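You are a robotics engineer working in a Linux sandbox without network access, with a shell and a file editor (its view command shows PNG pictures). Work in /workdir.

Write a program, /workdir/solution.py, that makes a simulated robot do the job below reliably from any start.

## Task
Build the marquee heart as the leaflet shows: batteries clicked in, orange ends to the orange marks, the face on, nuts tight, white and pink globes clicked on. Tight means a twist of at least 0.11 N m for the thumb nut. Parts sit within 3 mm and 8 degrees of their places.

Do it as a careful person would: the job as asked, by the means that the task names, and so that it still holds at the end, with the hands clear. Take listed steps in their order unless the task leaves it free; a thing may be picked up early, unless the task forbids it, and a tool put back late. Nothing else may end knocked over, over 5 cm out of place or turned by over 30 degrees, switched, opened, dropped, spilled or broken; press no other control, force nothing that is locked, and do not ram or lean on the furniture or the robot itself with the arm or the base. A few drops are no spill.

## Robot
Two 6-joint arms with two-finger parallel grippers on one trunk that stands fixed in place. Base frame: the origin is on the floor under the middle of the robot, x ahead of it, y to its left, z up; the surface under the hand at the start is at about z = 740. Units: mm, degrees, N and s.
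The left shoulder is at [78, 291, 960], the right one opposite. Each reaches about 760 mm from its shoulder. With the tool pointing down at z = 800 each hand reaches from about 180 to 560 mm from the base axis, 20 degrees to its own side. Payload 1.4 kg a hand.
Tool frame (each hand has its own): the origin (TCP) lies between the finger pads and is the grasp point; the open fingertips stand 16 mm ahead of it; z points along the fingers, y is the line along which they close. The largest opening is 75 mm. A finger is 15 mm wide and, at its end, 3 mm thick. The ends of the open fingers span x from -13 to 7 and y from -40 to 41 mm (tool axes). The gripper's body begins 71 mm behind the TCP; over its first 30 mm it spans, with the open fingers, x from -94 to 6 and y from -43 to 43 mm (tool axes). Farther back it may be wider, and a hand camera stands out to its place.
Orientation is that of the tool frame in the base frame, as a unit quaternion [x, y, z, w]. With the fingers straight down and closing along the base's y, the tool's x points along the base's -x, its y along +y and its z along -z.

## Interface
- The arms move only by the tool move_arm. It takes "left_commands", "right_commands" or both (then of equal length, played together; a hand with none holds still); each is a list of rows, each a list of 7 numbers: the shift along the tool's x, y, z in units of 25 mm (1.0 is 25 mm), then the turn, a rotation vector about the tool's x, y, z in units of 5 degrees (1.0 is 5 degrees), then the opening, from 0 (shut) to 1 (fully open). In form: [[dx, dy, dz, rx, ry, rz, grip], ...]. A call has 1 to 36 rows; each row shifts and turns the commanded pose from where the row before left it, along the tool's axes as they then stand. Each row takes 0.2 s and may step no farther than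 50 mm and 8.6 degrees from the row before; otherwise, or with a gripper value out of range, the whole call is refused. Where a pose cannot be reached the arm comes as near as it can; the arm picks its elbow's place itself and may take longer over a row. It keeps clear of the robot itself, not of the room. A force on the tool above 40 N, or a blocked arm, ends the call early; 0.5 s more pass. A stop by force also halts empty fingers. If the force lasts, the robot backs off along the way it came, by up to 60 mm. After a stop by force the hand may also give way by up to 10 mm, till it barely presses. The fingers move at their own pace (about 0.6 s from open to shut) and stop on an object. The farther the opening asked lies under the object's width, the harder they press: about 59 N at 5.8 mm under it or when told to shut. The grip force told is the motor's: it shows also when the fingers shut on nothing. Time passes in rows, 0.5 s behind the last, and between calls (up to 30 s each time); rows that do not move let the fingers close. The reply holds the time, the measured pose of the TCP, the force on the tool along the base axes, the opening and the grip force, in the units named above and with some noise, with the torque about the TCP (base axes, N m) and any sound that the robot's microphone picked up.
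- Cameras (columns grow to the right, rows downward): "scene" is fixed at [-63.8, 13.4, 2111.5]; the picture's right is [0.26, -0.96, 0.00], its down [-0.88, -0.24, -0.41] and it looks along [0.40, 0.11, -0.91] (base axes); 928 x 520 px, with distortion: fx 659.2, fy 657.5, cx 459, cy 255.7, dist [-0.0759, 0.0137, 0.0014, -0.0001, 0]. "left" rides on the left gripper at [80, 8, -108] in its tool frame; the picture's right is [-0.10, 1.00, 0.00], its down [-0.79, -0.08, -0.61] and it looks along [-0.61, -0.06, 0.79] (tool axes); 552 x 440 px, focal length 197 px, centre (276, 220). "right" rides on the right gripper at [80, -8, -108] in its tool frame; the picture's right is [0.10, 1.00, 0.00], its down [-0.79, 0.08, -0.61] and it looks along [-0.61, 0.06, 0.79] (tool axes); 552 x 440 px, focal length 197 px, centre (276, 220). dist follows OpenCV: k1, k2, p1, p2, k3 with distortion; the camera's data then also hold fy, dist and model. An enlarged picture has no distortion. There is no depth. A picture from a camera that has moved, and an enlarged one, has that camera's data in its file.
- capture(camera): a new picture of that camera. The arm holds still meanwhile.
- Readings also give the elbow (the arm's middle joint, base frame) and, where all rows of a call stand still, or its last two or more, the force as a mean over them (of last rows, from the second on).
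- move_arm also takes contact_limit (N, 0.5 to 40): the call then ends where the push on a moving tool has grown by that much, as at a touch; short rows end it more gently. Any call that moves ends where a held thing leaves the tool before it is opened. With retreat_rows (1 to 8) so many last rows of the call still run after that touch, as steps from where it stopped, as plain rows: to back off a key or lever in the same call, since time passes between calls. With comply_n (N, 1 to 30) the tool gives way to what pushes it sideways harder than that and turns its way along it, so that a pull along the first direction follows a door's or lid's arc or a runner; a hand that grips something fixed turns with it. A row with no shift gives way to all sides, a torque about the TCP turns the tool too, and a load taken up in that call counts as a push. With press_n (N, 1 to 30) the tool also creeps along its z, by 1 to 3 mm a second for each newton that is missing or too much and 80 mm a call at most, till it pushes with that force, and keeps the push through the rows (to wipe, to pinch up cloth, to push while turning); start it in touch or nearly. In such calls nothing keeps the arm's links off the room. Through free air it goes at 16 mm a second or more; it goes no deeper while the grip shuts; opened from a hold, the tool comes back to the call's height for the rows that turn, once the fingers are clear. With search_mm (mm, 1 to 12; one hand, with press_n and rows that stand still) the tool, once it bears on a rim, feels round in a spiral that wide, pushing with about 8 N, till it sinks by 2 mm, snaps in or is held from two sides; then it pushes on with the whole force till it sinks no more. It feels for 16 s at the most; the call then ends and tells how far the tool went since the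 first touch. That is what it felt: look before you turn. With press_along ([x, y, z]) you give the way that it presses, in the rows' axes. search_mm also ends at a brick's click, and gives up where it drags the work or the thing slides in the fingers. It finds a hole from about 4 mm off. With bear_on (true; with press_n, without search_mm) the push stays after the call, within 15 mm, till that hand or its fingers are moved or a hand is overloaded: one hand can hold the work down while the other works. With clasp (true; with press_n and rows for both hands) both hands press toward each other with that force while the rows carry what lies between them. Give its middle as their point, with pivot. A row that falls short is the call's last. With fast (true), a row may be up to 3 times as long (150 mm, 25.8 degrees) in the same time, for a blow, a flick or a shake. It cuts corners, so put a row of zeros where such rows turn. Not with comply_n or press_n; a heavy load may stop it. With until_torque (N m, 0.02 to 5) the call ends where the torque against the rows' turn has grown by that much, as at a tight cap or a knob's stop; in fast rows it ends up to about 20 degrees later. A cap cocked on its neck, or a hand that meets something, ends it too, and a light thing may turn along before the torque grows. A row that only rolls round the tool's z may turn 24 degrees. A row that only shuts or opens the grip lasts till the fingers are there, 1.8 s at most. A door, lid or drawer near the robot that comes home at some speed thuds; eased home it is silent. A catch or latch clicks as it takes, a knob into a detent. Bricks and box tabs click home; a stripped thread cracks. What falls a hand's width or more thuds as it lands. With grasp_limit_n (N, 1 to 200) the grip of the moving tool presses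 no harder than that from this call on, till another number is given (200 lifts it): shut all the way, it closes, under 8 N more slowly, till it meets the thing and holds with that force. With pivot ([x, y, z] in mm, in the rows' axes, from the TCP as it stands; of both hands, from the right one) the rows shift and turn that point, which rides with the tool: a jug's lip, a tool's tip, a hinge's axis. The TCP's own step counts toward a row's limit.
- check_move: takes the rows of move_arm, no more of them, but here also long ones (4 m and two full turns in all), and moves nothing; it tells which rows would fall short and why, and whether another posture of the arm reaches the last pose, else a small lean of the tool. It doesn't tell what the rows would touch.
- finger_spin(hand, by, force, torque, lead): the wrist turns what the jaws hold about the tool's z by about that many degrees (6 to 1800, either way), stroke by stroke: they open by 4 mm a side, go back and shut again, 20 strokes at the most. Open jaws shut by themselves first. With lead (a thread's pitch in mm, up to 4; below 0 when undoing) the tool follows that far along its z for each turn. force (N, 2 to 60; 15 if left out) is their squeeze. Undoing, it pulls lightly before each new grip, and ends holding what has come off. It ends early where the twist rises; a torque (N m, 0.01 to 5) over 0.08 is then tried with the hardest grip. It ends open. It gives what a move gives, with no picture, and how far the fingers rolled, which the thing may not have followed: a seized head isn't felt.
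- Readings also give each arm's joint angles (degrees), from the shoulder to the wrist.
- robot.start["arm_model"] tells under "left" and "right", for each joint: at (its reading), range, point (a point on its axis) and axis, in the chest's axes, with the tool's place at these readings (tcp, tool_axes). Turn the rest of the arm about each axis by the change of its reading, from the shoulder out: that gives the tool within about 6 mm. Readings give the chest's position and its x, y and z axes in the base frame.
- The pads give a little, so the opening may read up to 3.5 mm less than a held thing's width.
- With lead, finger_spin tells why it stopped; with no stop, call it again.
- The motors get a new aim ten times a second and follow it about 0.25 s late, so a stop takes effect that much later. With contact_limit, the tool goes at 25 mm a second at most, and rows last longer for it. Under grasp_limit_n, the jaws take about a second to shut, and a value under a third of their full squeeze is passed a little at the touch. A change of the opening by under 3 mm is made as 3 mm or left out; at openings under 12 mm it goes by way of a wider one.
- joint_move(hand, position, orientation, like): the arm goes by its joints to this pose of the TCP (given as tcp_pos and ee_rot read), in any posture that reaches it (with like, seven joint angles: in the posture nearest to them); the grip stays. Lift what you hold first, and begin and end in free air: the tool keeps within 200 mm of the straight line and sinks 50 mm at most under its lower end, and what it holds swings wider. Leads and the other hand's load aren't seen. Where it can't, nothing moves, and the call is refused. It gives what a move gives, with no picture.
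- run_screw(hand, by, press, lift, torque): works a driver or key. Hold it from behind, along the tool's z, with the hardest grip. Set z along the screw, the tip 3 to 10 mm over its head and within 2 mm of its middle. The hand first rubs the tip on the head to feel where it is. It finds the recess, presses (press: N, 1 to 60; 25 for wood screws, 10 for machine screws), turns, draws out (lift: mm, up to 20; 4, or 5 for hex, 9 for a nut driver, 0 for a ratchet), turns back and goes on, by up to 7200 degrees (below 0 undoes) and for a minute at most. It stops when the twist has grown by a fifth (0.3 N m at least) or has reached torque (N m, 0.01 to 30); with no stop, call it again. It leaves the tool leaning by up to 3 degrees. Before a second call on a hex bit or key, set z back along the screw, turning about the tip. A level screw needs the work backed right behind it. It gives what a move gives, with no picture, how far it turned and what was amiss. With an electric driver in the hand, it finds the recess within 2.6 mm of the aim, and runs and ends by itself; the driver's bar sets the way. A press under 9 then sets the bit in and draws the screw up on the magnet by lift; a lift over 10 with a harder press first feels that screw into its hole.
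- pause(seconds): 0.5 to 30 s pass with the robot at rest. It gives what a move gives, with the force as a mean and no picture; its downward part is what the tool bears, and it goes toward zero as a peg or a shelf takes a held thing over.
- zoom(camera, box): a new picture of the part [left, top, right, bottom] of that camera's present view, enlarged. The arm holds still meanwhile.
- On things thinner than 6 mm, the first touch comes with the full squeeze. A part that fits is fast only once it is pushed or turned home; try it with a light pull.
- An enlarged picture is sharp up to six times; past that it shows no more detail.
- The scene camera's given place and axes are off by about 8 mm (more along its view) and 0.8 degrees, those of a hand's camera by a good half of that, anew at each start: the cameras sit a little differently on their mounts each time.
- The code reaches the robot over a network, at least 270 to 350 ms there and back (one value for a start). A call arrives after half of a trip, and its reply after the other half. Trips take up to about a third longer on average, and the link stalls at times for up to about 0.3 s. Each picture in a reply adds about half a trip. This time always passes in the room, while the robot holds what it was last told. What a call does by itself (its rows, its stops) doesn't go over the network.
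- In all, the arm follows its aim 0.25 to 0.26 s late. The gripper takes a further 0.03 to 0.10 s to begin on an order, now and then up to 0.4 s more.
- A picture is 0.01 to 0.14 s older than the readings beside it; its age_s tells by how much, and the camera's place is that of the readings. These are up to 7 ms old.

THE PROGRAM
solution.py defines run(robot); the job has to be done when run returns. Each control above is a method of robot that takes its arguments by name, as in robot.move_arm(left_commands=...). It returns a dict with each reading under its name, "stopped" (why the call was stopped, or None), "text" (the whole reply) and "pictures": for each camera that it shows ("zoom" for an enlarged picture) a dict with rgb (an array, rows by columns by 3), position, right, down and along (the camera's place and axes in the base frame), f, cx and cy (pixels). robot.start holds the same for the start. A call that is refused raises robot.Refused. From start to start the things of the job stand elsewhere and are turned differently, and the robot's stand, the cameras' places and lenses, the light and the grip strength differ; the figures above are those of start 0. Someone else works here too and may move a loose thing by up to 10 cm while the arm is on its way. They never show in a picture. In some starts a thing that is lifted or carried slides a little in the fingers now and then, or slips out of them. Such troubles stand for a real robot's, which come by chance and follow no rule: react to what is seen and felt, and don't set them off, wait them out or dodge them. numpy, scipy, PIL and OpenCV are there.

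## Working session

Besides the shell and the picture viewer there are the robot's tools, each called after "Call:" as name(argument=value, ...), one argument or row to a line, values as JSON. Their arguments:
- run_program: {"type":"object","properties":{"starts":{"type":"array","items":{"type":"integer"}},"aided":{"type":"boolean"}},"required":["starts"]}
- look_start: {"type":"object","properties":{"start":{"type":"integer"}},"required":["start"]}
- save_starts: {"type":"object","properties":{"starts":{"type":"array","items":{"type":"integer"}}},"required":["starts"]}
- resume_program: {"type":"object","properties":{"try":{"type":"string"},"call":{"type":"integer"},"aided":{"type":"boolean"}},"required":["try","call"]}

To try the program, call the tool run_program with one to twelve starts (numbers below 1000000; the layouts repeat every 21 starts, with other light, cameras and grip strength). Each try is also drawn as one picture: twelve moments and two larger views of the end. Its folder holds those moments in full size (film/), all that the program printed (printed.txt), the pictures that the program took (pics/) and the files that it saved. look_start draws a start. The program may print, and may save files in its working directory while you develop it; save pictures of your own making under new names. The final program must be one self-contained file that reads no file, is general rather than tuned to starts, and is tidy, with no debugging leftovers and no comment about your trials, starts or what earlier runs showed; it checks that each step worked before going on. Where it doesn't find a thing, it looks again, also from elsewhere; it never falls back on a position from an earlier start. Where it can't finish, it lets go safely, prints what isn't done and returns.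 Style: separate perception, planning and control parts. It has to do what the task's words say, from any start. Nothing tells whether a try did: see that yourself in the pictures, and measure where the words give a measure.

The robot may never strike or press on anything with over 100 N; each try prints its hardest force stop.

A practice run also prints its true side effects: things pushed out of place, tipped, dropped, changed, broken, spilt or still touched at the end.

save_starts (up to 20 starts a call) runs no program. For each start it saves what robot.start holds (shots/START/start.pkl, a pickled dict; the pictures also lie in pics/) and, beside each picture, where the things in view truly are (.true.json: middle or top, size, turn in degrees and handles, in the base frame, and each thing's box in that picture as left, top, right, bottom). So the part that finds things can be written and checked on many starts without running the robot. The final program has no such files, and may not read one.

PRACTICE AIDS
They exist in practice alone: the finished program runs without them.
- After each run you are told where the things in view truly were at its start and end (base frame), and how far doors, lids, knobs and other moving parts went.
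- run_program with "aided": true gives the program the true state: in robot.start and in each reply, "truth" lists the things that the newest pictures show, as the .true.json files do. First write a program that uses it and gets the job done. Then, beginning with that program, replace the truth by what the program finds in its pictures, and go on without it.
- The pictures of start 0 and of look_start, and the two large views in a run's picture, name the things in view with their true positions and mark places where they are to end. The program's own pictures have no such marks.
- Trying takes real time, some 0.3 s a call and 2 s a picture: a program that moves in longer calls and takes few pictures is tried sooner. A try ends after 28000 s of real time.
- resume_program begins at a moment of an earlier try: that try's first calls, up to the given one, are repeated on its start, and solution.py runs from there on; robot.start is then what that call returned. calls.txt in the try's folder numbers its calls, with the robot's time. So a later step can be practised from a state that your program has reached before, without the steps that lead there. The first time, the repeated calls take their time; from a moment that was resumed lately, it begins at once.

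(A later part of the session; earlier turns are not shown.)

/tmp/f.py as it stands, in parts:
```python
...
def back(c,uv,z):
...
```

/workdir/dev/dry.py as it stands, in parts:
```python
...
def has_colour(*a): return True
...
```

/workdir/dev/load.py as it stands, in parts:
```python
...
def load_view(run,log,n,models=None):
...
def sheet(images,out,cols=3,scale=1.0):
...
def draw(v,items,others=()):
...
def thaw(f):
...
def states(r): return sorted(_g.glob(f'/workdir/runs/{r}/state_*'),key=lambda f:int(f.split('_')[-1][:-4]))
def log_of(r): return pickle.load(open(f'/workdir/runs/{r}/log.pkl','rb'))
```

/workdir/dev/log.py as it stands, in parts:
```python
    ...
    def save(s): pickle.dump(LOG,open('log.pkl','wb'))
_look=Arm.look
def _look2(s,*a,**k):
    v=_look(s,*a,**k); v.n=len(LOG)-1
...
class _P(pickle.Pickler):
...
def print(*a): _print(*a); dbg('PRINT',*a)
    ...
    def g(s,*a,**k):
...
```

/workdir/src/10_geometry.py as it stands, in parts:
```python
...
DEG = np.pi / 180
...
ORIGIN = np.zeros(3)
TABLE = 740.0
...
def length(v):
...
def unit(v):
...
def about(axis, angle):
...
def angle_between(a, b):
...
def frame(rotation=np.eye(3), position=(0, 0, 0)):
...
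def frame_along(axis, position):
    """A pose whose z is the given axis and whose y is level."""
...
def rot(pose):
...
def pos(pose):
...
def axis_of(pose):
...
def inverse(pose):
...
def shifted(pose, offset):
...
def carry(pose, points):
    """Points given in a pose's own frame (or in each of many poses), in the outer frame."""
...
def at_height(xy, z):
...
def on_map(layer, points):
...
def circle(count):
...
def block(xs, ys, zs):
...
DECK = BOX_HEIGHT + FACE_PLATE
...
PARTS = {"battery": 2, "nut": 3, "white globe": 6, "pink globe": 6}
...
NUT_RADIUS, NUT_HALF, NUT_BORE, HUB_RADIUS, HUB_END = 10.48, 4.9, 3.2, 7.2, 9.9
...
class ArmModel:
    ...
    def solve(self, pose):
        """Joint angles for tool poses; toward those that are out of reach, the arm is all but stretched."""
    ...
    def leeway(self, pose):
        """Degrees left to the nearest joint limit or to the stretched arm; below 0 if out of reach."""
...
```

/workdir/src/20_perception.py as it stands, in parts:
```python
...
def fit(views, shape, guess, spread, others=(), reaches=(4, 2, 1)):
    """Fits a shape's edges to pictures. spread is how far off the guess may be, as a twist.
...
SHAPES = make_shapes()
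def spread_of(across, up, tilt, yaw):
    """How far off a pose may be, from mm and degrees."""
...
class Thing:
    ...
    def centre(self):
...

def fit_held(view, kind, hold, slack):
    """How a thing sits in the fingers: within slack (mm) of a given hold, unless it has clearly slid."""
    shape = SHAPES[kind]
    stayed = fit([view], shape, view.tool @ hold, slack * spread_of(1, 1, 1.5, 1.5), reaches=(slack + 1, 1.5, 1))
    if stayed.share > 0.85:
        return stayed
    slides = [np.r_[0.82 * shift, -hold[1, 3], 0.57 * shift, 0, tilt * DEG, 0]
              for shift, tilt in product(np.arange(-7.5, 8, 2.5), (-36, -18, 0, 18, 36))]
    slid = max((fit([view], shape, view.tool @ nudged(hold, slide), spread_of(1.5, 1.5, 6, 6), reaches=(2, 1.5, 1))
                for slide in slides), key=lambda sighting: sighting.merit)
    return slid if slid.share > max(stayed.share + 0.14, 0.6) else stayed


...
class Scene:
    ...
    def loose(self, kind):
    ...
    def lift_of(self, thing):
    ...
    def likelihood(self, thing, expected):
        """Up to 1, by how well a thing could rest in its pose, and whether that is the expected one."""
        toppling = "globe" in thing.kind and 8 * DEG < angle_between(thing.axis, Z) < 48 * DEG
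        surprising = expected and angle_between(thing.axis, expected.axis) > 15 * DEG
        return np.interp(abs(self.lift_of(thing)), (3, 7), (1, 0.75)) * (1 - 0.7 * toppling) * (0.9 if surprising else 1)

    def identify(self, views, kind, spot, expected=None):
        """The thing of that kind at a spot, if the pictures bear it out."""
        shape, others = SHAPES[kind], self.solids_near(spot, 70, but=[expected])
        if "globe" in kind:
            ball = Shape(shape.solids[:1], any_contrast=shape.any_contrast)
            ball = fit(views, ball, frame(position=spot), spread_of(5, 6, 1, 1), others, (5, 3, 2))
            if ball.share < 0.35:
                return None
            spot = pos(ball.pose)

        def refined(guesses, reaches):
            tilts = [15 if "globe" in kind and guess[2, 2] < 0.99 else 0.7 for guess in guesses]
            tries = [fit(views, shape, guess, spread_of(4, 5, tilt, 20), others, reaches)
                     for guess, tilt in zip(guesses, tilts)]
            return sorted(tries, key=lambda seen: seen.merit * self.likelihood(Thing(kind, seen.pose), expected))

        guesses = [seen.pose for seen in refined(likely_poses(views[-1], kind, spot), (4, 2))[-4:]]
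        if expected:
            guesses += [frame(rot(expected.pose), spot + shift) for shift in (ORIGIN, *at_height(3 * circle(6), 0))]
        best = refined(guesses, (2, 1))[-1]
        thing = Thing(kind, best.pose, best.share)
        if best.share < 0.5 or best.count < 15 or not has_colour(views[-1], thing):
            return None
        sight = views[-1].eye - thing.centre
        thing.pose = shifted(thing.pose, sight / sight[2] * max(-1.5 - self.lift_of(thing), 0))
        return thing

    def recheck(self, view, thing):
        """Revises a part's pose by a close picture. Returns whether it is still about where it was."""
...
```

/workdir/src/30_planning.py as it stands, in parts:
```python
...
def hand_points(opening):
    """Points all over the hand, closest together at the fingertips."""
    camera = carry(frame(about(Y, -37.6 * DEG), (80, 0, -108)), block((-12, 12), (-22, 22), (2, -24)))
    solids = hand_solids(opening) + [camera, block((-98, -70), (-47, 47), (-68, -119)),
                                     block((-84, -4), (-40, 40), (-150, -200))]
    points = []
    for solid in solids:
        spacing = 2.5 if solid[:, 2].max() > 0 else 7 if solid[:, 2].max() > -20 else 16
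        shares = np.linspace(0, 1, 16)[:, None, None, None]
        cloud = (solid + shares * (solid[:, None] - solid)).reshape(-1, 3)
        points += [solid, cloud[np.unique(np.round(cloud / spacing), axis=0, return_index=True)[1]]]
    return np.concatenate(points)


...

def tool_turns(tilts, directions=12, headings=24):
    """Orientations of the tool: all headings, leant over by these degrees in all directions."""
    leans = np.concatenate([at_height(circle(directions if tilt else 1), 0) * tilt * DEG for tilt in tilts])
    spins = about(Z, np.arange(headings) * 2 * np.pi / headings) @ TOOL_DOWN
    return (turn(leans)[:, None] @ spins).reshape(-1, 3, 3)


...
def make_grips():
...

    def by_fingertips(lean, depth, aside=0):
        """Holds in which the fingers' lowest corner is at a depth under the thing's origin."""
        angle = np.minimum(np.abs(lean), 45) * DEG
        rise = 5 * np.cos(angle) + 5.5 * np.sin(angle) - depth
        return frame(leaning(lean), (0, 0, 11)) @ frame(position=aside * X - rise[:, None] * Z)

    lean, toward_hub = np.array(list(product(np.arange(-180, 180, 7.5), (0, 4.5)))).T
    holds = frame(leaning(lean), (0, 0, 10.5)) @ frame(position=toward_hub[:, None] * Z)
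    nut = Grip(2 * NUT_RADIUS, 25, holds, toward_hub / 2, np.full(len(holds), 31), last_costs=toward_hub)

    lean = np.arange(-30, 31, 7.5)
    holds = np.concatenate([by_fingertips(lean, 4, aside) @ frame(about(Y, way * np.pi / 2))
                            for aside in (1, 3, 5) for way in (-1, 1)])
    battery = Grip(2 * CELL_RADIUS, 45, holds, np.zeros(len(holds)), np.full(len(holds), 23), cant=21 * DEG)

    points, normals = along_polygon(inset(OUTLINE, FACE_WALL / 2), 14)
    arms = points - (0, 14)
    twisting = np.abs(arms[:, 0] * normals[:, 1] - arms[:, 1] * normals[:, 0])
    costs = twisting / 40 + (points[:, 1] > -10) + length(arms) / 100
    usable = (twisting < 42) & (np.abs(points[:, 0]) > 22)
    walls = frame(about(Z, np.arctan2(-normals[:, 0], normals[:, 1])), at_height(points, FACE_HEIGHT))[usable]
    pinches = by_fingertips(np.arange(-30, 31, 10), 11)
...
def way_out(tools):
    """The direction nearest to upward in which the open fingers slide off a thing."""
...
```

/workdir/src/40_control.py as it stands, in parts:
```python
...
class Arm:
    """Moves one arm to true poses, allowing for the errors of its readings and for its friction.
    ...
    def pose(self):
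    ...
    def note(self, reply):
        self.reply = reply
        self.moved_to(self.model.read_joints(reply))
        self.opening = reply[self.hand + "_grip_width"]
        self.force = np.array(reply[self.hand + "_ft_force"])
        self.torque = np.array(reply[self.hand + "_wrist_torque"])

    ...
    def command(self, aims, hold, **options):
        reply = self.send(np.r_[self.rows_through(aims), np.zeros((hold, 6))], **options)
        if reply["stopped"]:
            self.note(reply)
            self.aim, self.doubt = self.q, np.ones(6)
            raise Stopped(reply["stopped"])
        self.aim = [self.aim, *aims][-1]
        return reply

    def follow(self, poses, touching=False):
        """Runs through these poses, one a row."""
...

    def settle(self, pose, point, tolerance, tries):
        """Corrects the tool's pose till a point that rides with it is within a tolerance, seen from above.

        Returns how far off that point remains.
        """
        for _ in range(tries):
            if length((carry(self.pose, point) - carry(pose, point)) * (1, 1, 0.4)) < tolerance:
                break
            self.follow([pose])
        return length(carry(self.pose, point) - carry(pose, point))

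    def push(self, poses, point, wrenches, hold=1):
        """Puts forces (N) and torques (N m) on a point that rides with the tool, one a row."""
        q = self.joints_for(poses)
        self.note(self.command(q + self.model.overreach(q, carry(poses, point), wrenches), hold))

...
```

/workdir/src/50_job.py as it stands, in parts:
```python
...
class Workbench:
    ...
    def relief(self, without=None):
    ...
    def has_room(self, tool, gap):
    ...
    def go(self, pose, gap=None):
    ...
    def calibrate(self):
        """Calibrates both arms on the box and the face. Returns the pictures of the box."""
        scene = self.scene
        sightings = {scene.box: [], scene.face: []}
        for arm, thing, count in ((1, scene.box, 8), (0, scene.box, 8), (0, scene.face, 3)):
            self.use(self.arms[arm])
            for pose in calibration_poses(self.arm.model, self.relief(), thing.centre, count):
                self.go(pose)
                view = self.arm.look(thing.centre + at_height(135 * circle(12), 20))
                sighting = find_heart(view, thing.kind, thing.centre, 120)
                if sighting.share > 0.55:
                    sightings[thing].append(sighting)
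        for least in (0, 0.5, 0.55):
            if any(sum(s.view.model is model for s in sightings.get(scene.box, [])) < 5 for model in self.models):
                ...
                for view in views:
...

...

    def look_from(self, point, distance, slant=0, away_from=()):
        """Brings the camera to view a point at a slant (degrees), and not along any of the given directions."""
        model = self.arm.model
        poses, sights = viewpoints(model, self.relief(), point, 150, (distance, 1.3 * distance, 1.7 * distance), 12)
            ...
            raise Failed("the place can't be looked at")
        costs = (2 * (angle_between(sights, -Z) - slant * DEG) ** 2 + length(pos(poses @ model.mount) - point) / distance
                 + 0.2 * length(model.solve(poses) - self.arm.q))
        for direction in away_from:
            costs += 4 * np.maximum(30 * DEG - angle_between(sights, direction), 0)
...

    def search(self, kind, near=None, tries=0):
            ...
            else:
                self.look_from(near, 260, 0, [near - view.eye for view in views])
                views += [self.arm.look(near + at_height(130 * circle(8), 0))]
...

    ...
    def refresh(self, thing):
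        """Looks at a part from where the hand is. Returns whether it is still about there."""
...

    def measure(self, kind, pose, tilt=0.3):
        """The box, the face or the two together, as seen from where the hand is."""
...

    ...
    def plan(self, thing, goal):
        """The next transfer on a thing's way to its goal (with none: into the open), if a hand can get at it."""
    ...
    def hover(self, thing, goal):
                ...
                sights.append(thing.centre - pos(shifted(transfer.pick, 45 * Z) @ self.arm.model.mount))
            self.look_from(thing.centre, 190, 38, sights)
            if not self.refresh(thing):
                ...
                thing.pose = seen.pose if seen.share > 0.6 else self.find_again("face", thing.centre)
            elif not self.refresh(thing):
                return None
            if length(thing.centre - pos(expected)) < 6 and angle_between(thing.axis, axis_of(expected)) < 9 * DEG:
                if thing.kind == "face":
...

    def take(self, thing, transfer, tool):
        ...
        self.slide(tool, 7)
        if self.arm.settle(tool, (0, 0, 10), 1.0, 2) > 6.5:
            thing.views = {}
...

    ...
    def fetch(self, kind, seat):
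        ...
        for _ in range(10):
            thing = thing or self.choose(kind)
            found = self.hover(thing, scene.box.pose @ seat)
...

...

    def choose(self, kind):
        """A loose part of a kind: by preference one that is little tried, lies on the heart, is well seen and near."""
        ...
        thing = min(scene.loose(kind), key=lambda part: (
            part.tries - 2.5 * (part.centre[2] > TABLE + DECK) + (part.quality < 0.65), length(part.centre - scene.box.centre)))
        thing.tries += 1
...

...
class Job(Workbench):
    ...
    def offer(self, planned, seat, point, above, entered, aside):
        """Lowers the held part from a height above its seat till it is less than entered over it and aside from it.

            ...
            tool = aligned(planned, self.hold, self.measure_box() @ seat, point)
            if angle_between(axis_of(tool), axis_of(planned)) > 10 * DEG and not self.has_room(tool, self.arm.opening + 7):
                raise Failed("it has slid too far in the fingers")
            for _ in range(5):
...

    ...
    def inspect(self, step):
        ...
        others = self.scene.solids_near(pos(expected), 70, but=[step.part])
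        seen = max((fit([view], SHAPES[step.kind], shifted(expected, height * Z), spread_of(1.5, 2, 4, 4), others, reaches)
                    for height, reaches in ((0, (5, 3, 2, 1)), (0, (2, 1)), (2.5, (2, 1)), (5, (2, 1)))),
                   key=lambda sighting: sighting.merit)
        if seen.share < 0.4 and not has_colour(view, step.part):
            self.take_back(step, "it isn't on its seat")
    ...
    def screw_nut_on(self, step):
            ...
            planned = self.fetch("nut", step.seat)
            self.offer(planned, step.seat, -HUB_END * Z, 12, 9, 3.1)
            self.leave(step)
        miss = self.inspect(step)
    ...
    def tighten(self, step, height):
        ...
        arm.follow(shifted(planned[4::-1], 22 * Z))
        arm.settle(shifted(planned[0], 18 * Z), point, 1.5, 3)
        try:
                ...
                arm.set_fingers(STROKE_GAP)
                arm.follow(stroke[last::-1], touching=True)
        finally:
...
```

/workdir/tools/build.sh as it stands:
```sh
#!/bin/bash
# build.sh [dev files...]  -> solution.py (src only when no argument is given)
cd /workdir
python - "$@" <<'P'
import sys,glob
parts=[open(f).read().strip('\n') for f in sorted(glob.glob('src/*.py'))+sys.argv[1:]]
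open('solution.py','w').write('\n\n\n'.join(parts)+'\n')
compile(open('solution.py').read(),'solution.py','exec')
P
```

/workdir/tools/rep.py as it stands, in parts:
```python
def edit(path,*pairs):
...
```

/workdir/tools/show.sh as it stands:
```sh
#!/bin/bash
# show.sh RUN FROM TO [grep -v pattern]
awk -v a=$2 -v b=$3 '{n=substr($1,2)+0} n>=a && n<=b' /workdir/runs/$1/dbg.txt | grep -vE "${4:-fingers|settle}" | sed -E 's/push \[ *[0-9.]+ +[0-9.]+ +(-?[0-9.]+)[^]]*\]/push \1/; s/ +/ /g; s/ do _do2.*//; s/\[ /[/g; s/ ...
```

```bash
cd /workdir
python - <<'E'
import sys; sys.path.insert(0,'/workdir/tools'); from rep import *
edit(C,('    def settle(','    def push('),'''    def settle(self, pose, point):
        """Corrects the tool's pose till a point that rides with it is close enough, or the hand bears on something.

        Returns how far off that point remains.
        """
        for tolerance in (1.3, 1.7, 2, 2, 2, 2.5, 2.5, 3, 3, 3.5, np.inf):
            miss = length(carry(self.pose, point) - carry(pose, point))
            if miss < tolerance or self.force[2] > 7:
                return miss
            self.follow([pose])

''',
'''        self.aim = [self.aim, *aims][-1]
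        return reply''','''        self.aim = [self.aim, *aims][-1]
        self.doubt = self.doubt + np.clip(0.5 - self.doubt, 0, 0.003 * len(aims))
        return reply''')
edit(PL,'block((-98, -70), (-47, 47), (-68, -119))','block((-98, -70), (-47, 47), (-58, -119))',
'''    holds = np.concatenate([by_fingertips(lean, 4, aside) @ frame(about(Y, way * np.pi / 2))
                            for aside in (1, 3, 5) for way in (-1, 1)])
''','''    between_clips = by_fingertips(lean, 4) @ frame(position=np.outer(1.6 - 0.15 * lean, X))
    holds = np.concatenate([between_clips @ frame(about(Y, way * np.pi / 2)) for way in (-1, 1)])
''',
'def by_fingertips(lean, depth, aside=0):','def by_fingertips(lean, depth):',
'frame(position=aside * X - rise[:, None] * Z)','frame(position=-np.outer(rise, Z))',
'''

def tool_turns(''','''
    def hides(self, point, eyes):
        """For each eye, whether something stands in or close beside its line of sight to a point."""
        rays = point + unit(eyes - point)[..., None, :] * np.arange(14, 120, 3)[:, None]
        return (rays[..., 2] - TABLE < on_map(self.layers[4], rays)).any(-1)


def tool_turns(''')
edit(PE,'''        thing = Thing(kind, best.pose, best.share)
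        if best.share < 0.5''','''        if kind == "nut" and best.share < 0.8:
            slants = at_height(np.tile(circle(8), (2, 1)), np.repeat([1, -1], 8))
            leaning = max((fit(views, shape, frame_along(axis, pos(best.pose)), spread_of(4, 5, 15, 20), others, (4, 2, 2, 1))
                           for axis in slants), key=lambda seen: seen.merit)
            best = leaning if leaning.share > max(best.share + 0.12, 0.7) else best
        thing = Thing(kind, best.pose, best.share)
        if best.share < 0.5''')
edit(J,'''    def look_from(self, point, distance, slant=0, away_from=()):
        """Brings the camera to view a point at a slant (degrees), and not along any of the given directions."""
''','''    def look_from(self, point, distance, away_from=(), part=None):
        """Brings the camera to view a point, though not along any of the given directions.

        It looks from above, or, for a part that lies there, from a side on which nothing hides it.
        """
''',
'''        costs = (2 * (angle_between(sights, -Z) - slant * DEG) ** 2 + length(pos(poses @ model.mount) - point) / distance
                 + 0.2 * length(model.solve(poses) - self.arm.q))
''','''        eyes, slant = pos(poses @ model.mount), 38 * DEG if part else 0
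        costs = (2 * (angle_between(sights, -Z) - slant) ** 2 + length(eyes - point) / distance
                 + 0.2 * length(model.solve(poses) - self.arm.q))
        if part:
            costs += 3 * self.relief(part).hides(point, eyes)
''',
'self.look_from(near, 260, 0, [','self.look_from(near, 260, [',
'self.look_from(thing.centre, 190, 38, sights)','self.look_from(thing.centre, 190, sights, thing)',
'''            elif not self.refresh(thing):
                return None
            if length(thing.centre''','''            elif not (self.refresh(thing) or self.peek(thing, transfer.gap)):
                return None
            if length(thing.centre''',
'''    def measure(self, kind''','''    def peek(self, thing, gap):
        """If a part is hidden from where the hand is, looks from elsewhere and comes back. Returns whether it showed."""
        here = self.arm.pose
        if not self.relief(thing).hides(thing.centre, pos(here @ self.arm.model.mount)):
            return False
        self.look_from(thing.centre, 190, [thing.centre - view.eye for view in thing.views], thing)
        showed = self.refresh(thing)
        self.go(here, gap)
        return showed

    def measure(self, kind''',
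'self.arm.settle(tool, (0, 0, 10), 1.0, 2) > 6.5','self.arm.settle(tool, 10 * Z) > 6.5',
'arm.settle(shifted(planned[0], 18 * Z), point, 1.5, 3)','arm.settle(shifted(planned[0], 18 * Z), point)',
'arm.follow(stroke[last::-1], touching=True)','arm.follow(stroke[last::-1])',
'''            self.offer(planned, step.seat, -HUB_END * Z, 12, 9, 3.1)
''','''            tool = self.offer(planned, step.seat, -HUB_END * Z, 12, 9, 3.1)
            rubbing = np.r_[at_height(3 * circle(12), -2), [ORIGIN, 3 * Z]]  # so that the stud is sure to enter
            self.arm.follow(shifted(tool, rubbing), touching=True)
''',
'thing = thing or self.choose(kind)','thing = thing or self.choose(kind, pos(scene.box.pose @ seat))',
('    def choose(','        scene = self.scene\n        if kind in PARTS'),'''    def choose(self, kind, seat):
        """A loose part of a kind: one that blocks the seat, else one that is little tried, on the heart, well seen, near."""
''',
'''            part.tries - 2.5 * (part.centre[2] > TABLE + DECK) + (part.quality < 0.65), length(part.centre - scene.box.centre)))''',
'''            length(part.centre - seat) > 25,
            part.tries - 2.5 * (part.centre[2] > TABLE + DECK) + (part.quality < 0.65),
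            length(part.centre - scene.box.centre)))''')
E
cat > /tmp/t1.py <<'E'
exec(open('/workdir/dev/load.py').read())
r='023_start315'; L=log_of(r); j=thaw(r+'/state_484.bin'); S=j.scene
nut=min(S.loose('nut'),key=lambda t:t.centre[1]); ims=[]
nut.pose=S.box.pose@j.steps[4].seat
for n in (522,524,526,528,574,576):
    v=load_view(r,L,n); t0=time.time(); ok=S.recheck(v,nut); print(n,ok,nut.centre,nut.axis,round(nut.quality,2),round(time.time()-t0,2)); ims.append(draw(v,[('nut',nut.pose)]))
    t=j.plan(nut,S.box.pose@j.steps[4].seat); print('   ',t and (t.arm,pos(t.pick),axis_of(t.pick),axis_of(t.target),t.last))
sheet(ims,'/tmp/m.png',3,.8)
E
python /tmp/t1.py
```

```text
522 True [528.06 249.26 781.95] [-0.11  0.47  0.87] 0.97 0.4
    (np.int64(0), array([527.16, 253.03, 791.71]), array([ 0.09, -0.36, -0.93]), array([0., 0., 1.]), False)
524 True [528.78 248.05 784.57] [-0.09  0.48  0.87] 0.95 0.6
    (np.int64(0), array([528.  , 251.85, 794.32]), array([ 0.07, -0.36, -0.93]), array([0., 0., 1.]), False)
526 False [528.78 248.05 784.57] [-0.09  0.48  0.87] 0.95 0.44
    (np.int64(0), array([528.  , 251.85, 794.32]), array([ 0.07, -0.36, -0.93]), array([0., 0., 1.]), False)
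528 False [528.78 248.05 784.57] [-0.09  0.48  0.87] 0.95 0.64
    (np.int64(0), array([528.  , 251.85, 794.32]), array([ 0.07, -0.36, -0.93]), array([0., 0., 1.]), False)
574 True [527.94 248.23 783.14] [-0.1   0.48  0.87] 0.96 0.61
    (np.int64(0), array([527.37, 250.74, 793.32]), array([ 0.05, -0.24, -0.97]), array([0., 0., 1.]), False)
576 True [528.85 247.52 782.95] [-0.09  0.46  0.88] 0.98 0.59
    (np.int64(0), array([528.28, 249.87, 793.17]), array([ 0.05, -0.22, -0.97]), array([0., 0., 1.]), False)
```

View /tmp/m.png

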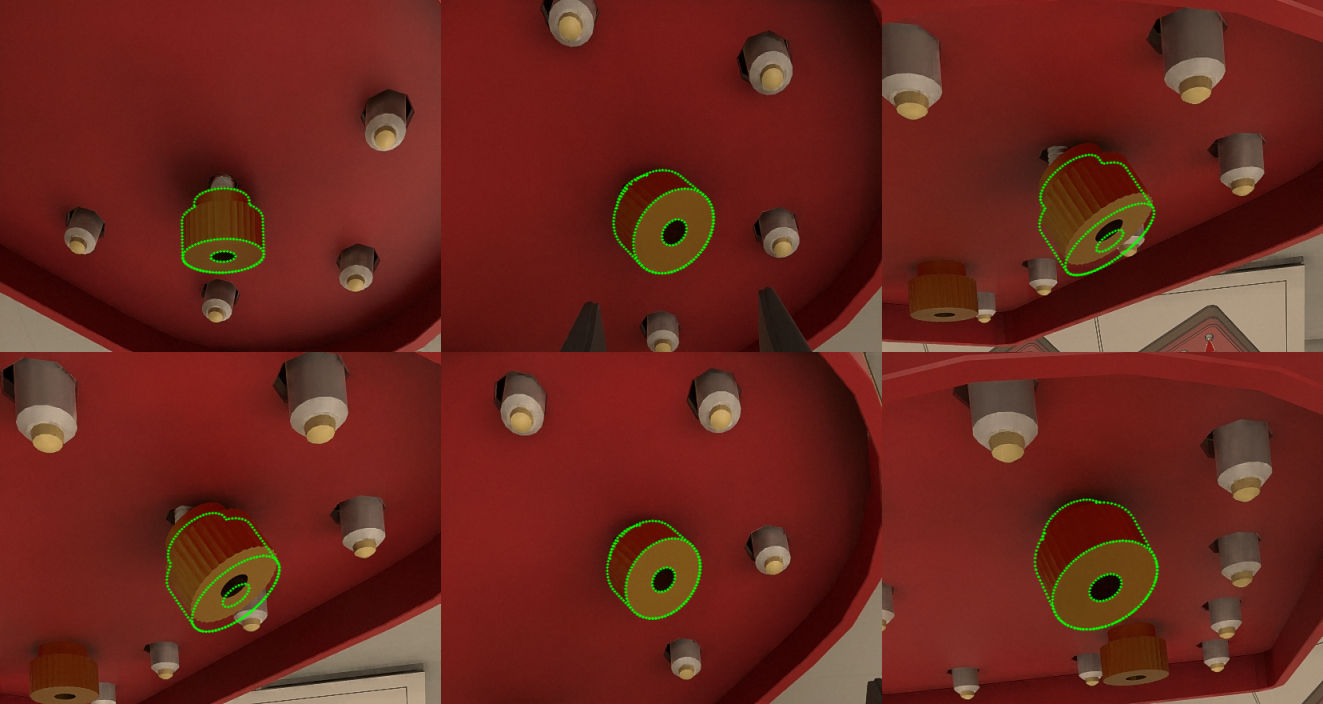

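```bash
cd /workdir && python - <<'E'
import sys; sys.path.insert(0,'/workdir/tools'); from rep import *
edit(PE,'''        if best.share < 0.5 or best.count < 15 or not has_colour(views[-1], thing):
''','''        unmistakable = kind == "nut" and best.share > 0.85  # brass takes on the colour of what it mirrors
        if best.share < 0.5 or best.count < 15 or not (unmistakable or has_colour(views[-1], thing)):
''')
E
python /tmp/t1.py | grep -v np.int; tools/build.sh dev/log.py; (OMP_NUM_THREADS=1 python dev/dry.py 0 3 7 17 > /tmp/d1.txt 2>&1 & OMP_NUM_THREADS=1 python dev/dry.py 4 6 11 12 > /tmp/d2.txt 2>&1; wait); cat /tmp/d1.txt /tmp/d2.txt; cat dev/t_plan.py | head -30
```

```text
522 True [528.06 249.26 781.95] [-0.11  0.47  0.87] 0.97 0.36
524 True [528.78 248.05 784.57] [-0.09  0.48  0.87] 0.95 0.56
526 True [528.37 248.05 782.63] [-0.1   0.47  0.87] 0.98 0.58
528 True [528.05 247.85 782.91] [-0.1   0.47  0.87] 0.98 0.96
574 True [527.94 248.23 783.14] [-0.09  0.48  0.87] 0.96 0.57
576 True [528.85 247.52 782.95] [-0.09  0.46  0.88] 0.98 0.57
0: The heart is built.
   calls 820 sim 1361s cpu 81s
3: The heart is built.
   calls 764 sim 1269s cpu 55s
7: The heart is built.
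   calls 766 sim 1294s cpu 62s
17: The heart is built.
   calls 708 sim 1189s cpu 55s
4: The heart is built.
   calls 776 sim 1279s cpu 80s
6: The heart is built.
   calls 770 sim 1310s cpu 69s
11: The heart is built.
   calls 755 sim 1236s cpu 58s
12: The heart is built.
   calls 814 sim 1404s cpu 79s
exec(open('/workdir/dev/mock.py').read())
for s in map(int,sys.argv[1:]):
    S,M,st=layout(s); B=Job.__new__(Job); B.scene=S; B.models=M; B.held=None; S.front=int(GRID[S.open_table][:,0].min()); out=[]; t0=time.time(); n=0
    for k,a in enumerate((Z,at_height(circle(7)[s%7],0),-Z)): S.parts.append(Thing('nut',frame_along(a,free_spots(S,B.relief())[k][0]+10*Z)))
    for step in leaflet_steps():
        if step.kind=='battery': step.seat=frame_along(X,pos(step.seat))
        if not S.loose(step.kind): continue
        t=B.choose(step.kind); txt=step.kind[0]+':'
        try:
            for i in range(6):
                p=B.plan(t,S.box.pose@step.seat); n+=1; txt+='LR'[p.arm]; t.pose=p.target
                if p.last: break
            if step.kind=='nut': a,T=plan_stroke(M,B.relief(t),t.pose); txt+=f'({"LR"[a]}{len(T)},{np.degrees(np.arccos(-T[0,2,2].clip(-1,1))):.0f})'
        except (Failed,AttributeError) as e: txt+=f'!!{t.centre.round()}'
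        t.seat=step.seat; S.move_box(S.box.pose); out.append(txt)
    print(s,' '.join(out),f'{(time.time()-t0)/n:.1f}s',flush=True)
```

```bash
cd /workdir && sed -i 's/B.choose(step.kind)/B.choose(step.kind,ORIGIN)/' dev/t_plan.py; W=140 tools/show.sh 023_start315 76 100 'offset|push|measure' | head -12; cat > /tmp/t2.py <<'E'
exec(open('/workdir/dev/load.py').read())
j=thaw('023_start333/state_1173.bin'); S=j.scene; g=S.loose('white globe')[0]; g.pose=frame_along([-.89,-.39,.24],[562.3,-32.7,752.9])
t=j.plan(g,S.box.pose@j.steps[11].seat); j.arm=j.arms[t.arm]; up=shifted(t.pick,45*way_out(t.pick))
print('hidden',j.relief(g).hides(g.centre,pos(up@j.arm.model.mount)),t.gap,carry(inverse(t.pick),g.centre),rot(t.pick).T@g.axis)
j.go=lambda p,gap=None: print('look from',unit(pos(p@j.arm.model.mount)-g.centre)); j.look_from(g.centre,190,[],g); print('box dir',unit(S.box.centre-g.centre))
rng=np.random.default_rng(0)
for r,kind,c,a in (('023_start318','pink globe',[698.6,39.5,752.7],[-.91,-.33,.25]),('021_start213','pink globe',None,None),('021_start210','white globe',None,None)):
    j=thaw(states(r)[0]); S=j.scene; g=max(S.loose(kind),key=lambda t:t.centre[0])
    if c is None: c,a=g.centre,g.axis
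    print(r,c,a)
    for k in range(5):
        g.pose=frame_along(a,c+rng.normal(0,1,3)*(4,3,1)*(k>0)); t=j.plan(g,None)
        print('  ',g.centre,t and (int(t.arm),carry(inverse(t.pick),g.centre),rot(t.pick).T@Z,round(float(j.models[t.arm].leeway(t.pick)),1),int(t.gap)))
E
python /tmp/t2.py
```

```text
[81] stock [array([1., 0., 0.]), array([1., 0., 0.])] [('b', 398, -25, 755, -0.0, .81), ('b', 398, 19, 755, -0.0, .79), ('n', 594, -294, 751
[81] plan white globe R pick [748.2 -127.8 762.7] ax [0.7 .41 -.59] place [388.5 -127.5 768.1] ax [0.7 -.41 -.59] rest az 0
[84] refresh white globe True [757.3 -122.9 753.] ax [.76 -.65 -.03] q.93 1 true [742.0, -119.0, 752.0] tilt 91 yaw -42.0
[84] plan white globe R pick [749.6 -127.1 760.6] ax [0.7 .41 -.59] place [388.5 -127.5 768.1] ax [0.7 -.41 -.59] rest az -0
[86] refresh white globe True [757.8 -123. 754.2] ax [.75 -.66 -.02] q.91 2 true [742.0, -119.0, 752.0] tilt 91 yaw -42.0
[89] settle [.04 -.12 .85] [.09 0. -.11]
[90] fingers 0 -> 32.0 22.6
[92] hold [0.2 -3.4 9.6] ax [-.16 -.92 .36] q.65 n88 true [745.0, -125.0, 796.0] tilt 86 yaw -149.0
[94] hold [0.3 -4.5 10.] ax [-.16 -.92 .37] q.91 n84 true [379.0, -134.0, 784.0] tilt 86 yaw 151.0
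[97] fingers 46 -> 46.1 0.1
[99] refresh white globe True [396.4 -131. 761.6] ax [-.38 -.92 -.06] q.96 1 true [384.0, -127.0, 760.0] tilt 91 yaw 159.0
[99] ===== battery 1 call 99 t 216.9
hidden True 46 [ 1.   0.  11.5] [ 0.31 -0.82 -0.48]
look from [-0.51 -0.49  0.7 ]
box dir [-0.78  0.62 -0.09]
023_start318 [698.6, 39.5, 752.7] [-0.91, -0.33, 0.25]
   [698.6  39.5 752.7] (0, array([ 1. ,  0. , 11.5]), array([-0.81, -0.03, -0.59]), 3.7, 46)
   [699.02  37.89 753.06] (0, array([ 1. ,  0. , 11.5]), array([-0.8 ,  0.08, -0.59]), 4.3, 46)
   [703.82  42.34 752.  ] (0, array([ 1. ,  0. , 11.5]), array([-0.81,  0.06, -0.59]), 4.6, 46)
   [693.54  37.63 752.74] (0, array([ 1. ,  0. , 11.5]), array([-0.8 ,  0.08, -0.59]), 5.8, 46)
   [689.3   38.84 751.45] (0, array([ 1. ,  0. , 11.5]), array([-0.81,  0.  , -0.59]), 4.5, 46)
021_start213 [699.65  38.86 751.56] [-0.91 -0.34  0.25]
   [699.65  38.86 751.56] (0, array([ 1. ,  0. , 11.5]), array([-0.81, -0.03, -0.59]), 3.2, 46)
   [701.29  41.99 751.44] (0, array([ 1. ,  0. , 11.5]), array([-0.79,  0.05, -0.62]), 3.2, 46)
   [705.11  36.87 751.92] (0, array([ 1. ,  0. , 11.5]), array([-0.78,  0.11, -0.62]), 2.7, 46)
   [703.26  39.14 750.82] (0, array([ 1. ,  0. , 11.5]), array([-0.79,  0.03, -0.62]), 3.1, 46)
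   [695.96  37.49 751.78] (0, array([ 1. ,  0. , 11.5]), array([-0.8 ,  0.08, -0.59]), 5.1, 46)
021_start210 [ 756.7  -123.36  752.72] [ 0.72 -0.69  0.  ]
   [ 756.7  -123.36  752.72] (1, array([ 1. , -0. , 11.5]), array([-0.8 , -0.14, -0.59]), 1.5, 46)
   [ 758.86 -122.71  753.07] (1, array([ 1.,  0., 14.]), array([-0.78, -0.22, -0.59]), 3.2, 46)
   [ 754.08 -123.74  753.5 ] (1, array([ 1. ,  0. , 11.5]), array([-0.8 , -0.14, -0.59]), 2.7, 46)
   [ 762.67 -127.13  754.23] (1, array([ 1.,  0., 14.]), array([-0.78, -0.22, -0.59]), 2.2, 46)
   [ 762.08 -121.01  752.98] (1, array([ 1.,  0., 14.]), array([-0.78, -0.22, -0.59]), 1.8, 46)
```

```bash
cd /workdir && tools/build.sh && awk 'length>120{print FILENAME": "FNR": "length}' src/*.py; python - <<'E'
import ast,re,collections
s=open('solution.py').read(); t=ast.parse(s)
names=collections.Counter(re.findall(r'[A-Za-z_]\w*',s))
defs=[n.name for n in ast.walk(t) if isinstance(n,(ast.FunctionDef,ast.ClassDef))]+[n.id for n in ast.walk(t) if isinstance(n,ast.Name) and isinstance(n.ctx,ast.Store)]+[n.attr for n in ast.walk(t) if isinstance(n,ast.Attribute) and isinstance(n.ctx,ast.Store)]
print([d for d in set(defs) if names[d]<2])
loads={n.attr for n in ast.walk(t) if isinstance(n,ast.Attribute) and isinstance(n.ctx,ast.Load)}
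print({n.attr for n in ast.walk(t) if isinstance(n,ast.Attribute) and isinstance(n.ctx,ast.Store)}-loads)
E
python -m pyflakes solution.py 2>&1 | head -3; python -c "print([(s,s%21) for s in (420,423,438,421,422,425,428,429,430,432,433,434)])"
```

```text
src/20_perception.py: 578: 121
src/20_perception.py: 602: 126
src/50_job.py: 141: 121
src/50_job.py: 312: 125
src/50_job.py: 405: 123
src/50_job.py: 442: 123
[]
{'reply'}
python3.13: No module named pyflakes
[(420, 0), (423, 3), (438, 18), (421, 1), (422, 2), (425, 5), (428, 8), (429, 9), (430, 10), (432, 12), (433, 13), (434, 14)]
```

```bash
cd /workdir && python - <<'E'
import sys; sys.path.insert(0,'/workdir/tools'); from rep import *
edit(PE,'''        return np.interp(abs(self.lift_of(thing)), (3, 7), (1, 0.75)) * (1 - 0.7 * toppling) * (0.9 if surprising else 1)
''','''        resting = np.interp(abs(self.lift_of(thing)), (3, 7), (1, 0.75))
        return resting * (0.3 if toppling else 1) * (0.9 if surprising else 1)
''',
('            slants = at_height(','            best = leaning if'),'''            leaning = fit_leaning(views, shape, pos(best.pose), others)
''',
'def fit_held(','''def fit_leaning(views, shape, spot, others):
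    """The best fit of a part that leans on something at a spot."""
    axes = np.r_[at_height(circle(8), 1), at_height(circle(8), -1)]
    return max((fit(views, shape, frame_along(axis, spot), spread_of(4, 5, 15, 20), others, (4, 2, 2, 1))
                for axis in axes), key=lambda sighting: sighting.merit)


def fit_held(''')
edit(J,'"""If a part is hidden from where the hand is, looks from elsewhere and comes back. Returns whether it showed."""','"""If a part is hidden from here, looks from elsewhere and comes back. Returns whether it showed."""',
'"""A loose part of a kind: one that blocks the seat, else one that is little tried, on the heart, well seen, near."""','"""A loose part of a kind: one that blocks the seat, else one little tried, on the heart, well seen, near."""',
'''            if angle_between(axis_of(tool), axis_of(planned)) > 10 * DEG and not self.has_room(tool, self.arm.opening + 7):
''','''            correction = angle_between(axis_of(tool), axis_of(planned))
            if correction > 10 * DEG and not self.has_room(tool, self.arm.opening + 7):
''',
('        seen = max((fit([view], SHAPES[step.kind], shifted','        if seen.share < 0.4 and'),'''        shape, spread = SHAPES[step.kind], spread_of(1.5, 2, 4, 4)
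        seen = max((fit([view], shape, shifted(expected, height * Z), spread, others, reaches)
                    for height, reaches in ((0, (5, 3, 2, 1)), (0, (2, 1)), (2.5, (2, 1)), (5, (2, 1)))),
                   key=lambda sighting: sighting.merit)
''')
edit(C,'        self.reply = reply\n','')
edit('dev/log.py','_look=Arm.look\n','''_note=Arm.note
def _note2(s,r): s.reply=r; _note(s,r)
Arm.note=_note2
_look=Arm.look
''')
E
grep -ho "stock \[array[^]]*\]), array[^]]*\]" runs/02[013]_*/dbg.txt | sort | uniq -c; python tools/pics.py 4 0.6 $(for r in 319 321 322 326 330 331 332 334; do echo 023_start$r:$(grep "===== the face" runs/023_start$r/dbg.txt | sed -E 's/.*call ([0-9]+).*/\1/'); done)
```

```text
     31 stock [array([1., 0., 0.]), array([1., 0., 0.]
```

View /tmp/m.png

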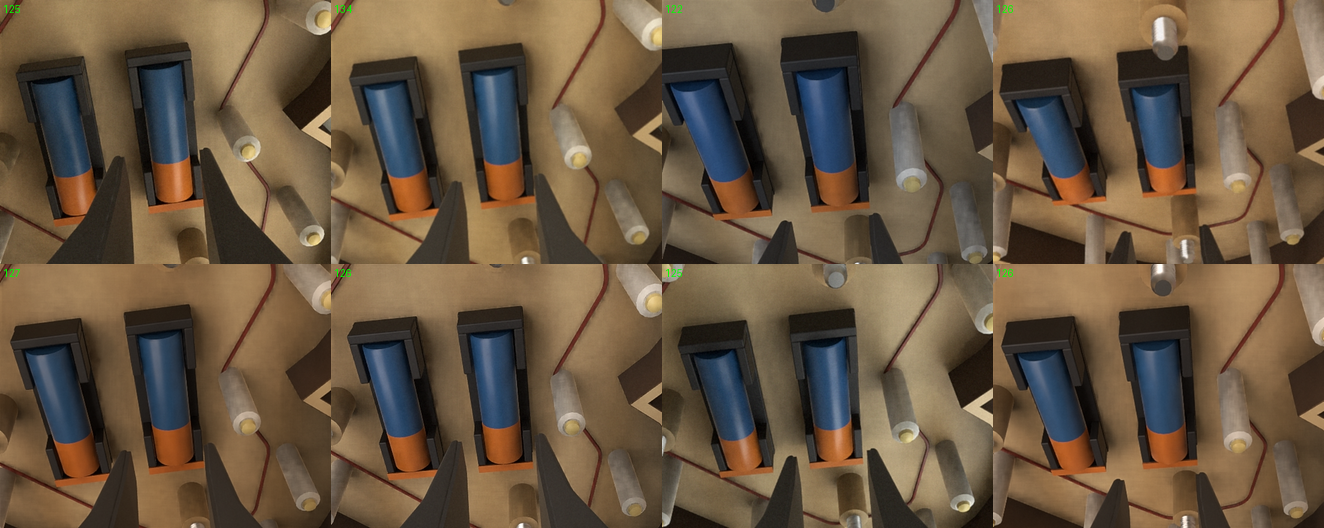

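```bash
cd /workdir && tools/build.sh dev/log.py && python /tmp/t1.py | grep -v np.int | head -3 && (OMP_NUM_THREADS=1 python dev/dry.py 1 > /tmp/d1.txt 2>&1 & OMP_NUM_THREADS=1 python dev/dry.py 5 > /tmp/d2.txt 2>&1; wait); cat /tmp/d1.txt /tmp/d2.txt
```

```text
522 True [528.06 249.26 781.95] [-0.11  0.47  0.87] 0.97 0.37
524 True [528.78 248.05 784.57] [-0.09  0.48  0.87] 0.95 0.57
526 True [528.37 248.05 782.63] [-0.1   0.47  0.87] 0.98 0.58
1: white globe 3: no hand can get at it
white globe 3: no hand can get at it
white globe 6: no hand can get at it
white globe 6: no hand can get at it
white globe 6: no hand can get at it
white globe 6: no hand can get at it
white globe 6: no hand can get at it
white globe 6: no hand can get at it
Giving up: white globe 6 didn't work in 6 attempts
Not done: white globe 6, pink globe 1, pink globe 2, pink globe 3, pink globe 4, pink globe 5, pink globe 6
   calls 681 sim 990s cpu 60s
5: pink globe 4: no hand can get at it
pink globe 4: no hand can get at it
pink globe 6: no hand can get at it
pink globe 6: no hand can get at it
pink globe 6: no hand can get at it
pink globe 6: no hand can get at it
pink globe 6: no hand can get at it
pink globe 6: no hand can get at it
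Giving up: pink globe 6 didn't work in 6 attempts
Not done: pink globe 6
   calls 947 sim 1402s cpu 88s
```

```bash
cd /workdir && wc -l src/* && cat /tmp/t2.py
```

```text
   339 src/10_geometry.py
   677 src/20_perception.py
   417 src/30_planning.py
   143 src/40_control.py
   583 src/50_job.py
  2159 total
exec(open('/workdir/dev/load.py').read())
j=thaw('023_start333/state_1173.bin'); S=j.scene; g=S.loose('white globe')[0]; g.pose=frame_along([-.89,-.39,.24],[562.3,-32.7,752.9])
t=j.plan(g,S.box.pose@j.steps[11].seat); j.arm=j.arms[t.arm]; up=shifted(t.pick,45*way_out(t.pick))
print('hidden',j.relief(g).hides(g.centre,pos(up@j.arm.model.mount)),t.gap,carry(inverse(t.pick),g.centre),rot(t.pick).T@g.axis)
j.go=lambda p,gap=None: print('look from',unit(pos(p@j.arm.model.mount)-g.centre)); j.look_from(g.centre,190,[],g); print('box dir',unit(S.box.centre-g.centre))
rng=np.random.default_rng(0)
for r,kind,c,a in (('023_start318','pink globe',[698.6,39.5,752.7],[-.91,-.33,.25]),('021_start213','pink globe',None,None),('021_start210','white globe',None,None)):
    j=thaw(states(r)[0]); S=j.scene; g=max(S.loose(kind),key=lambda t:t.centre[0])
    if c is None: c,a=g.centre,g.axis
    print(r,c,a)
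    for k in range(5):
        g.pose=frame_along(a,c+rng.normal(0,1,3)*(4,3,1)*(k>0)); t=j.plan(g,None)
        print('  ',g.centre,t and (int(t.arm),carry(inverse(t.pick),g.centre),rot(t.pick).T@Z,round(float(j.models[t.arm].leeway(t.pick)),1),int(t.gap)))
```

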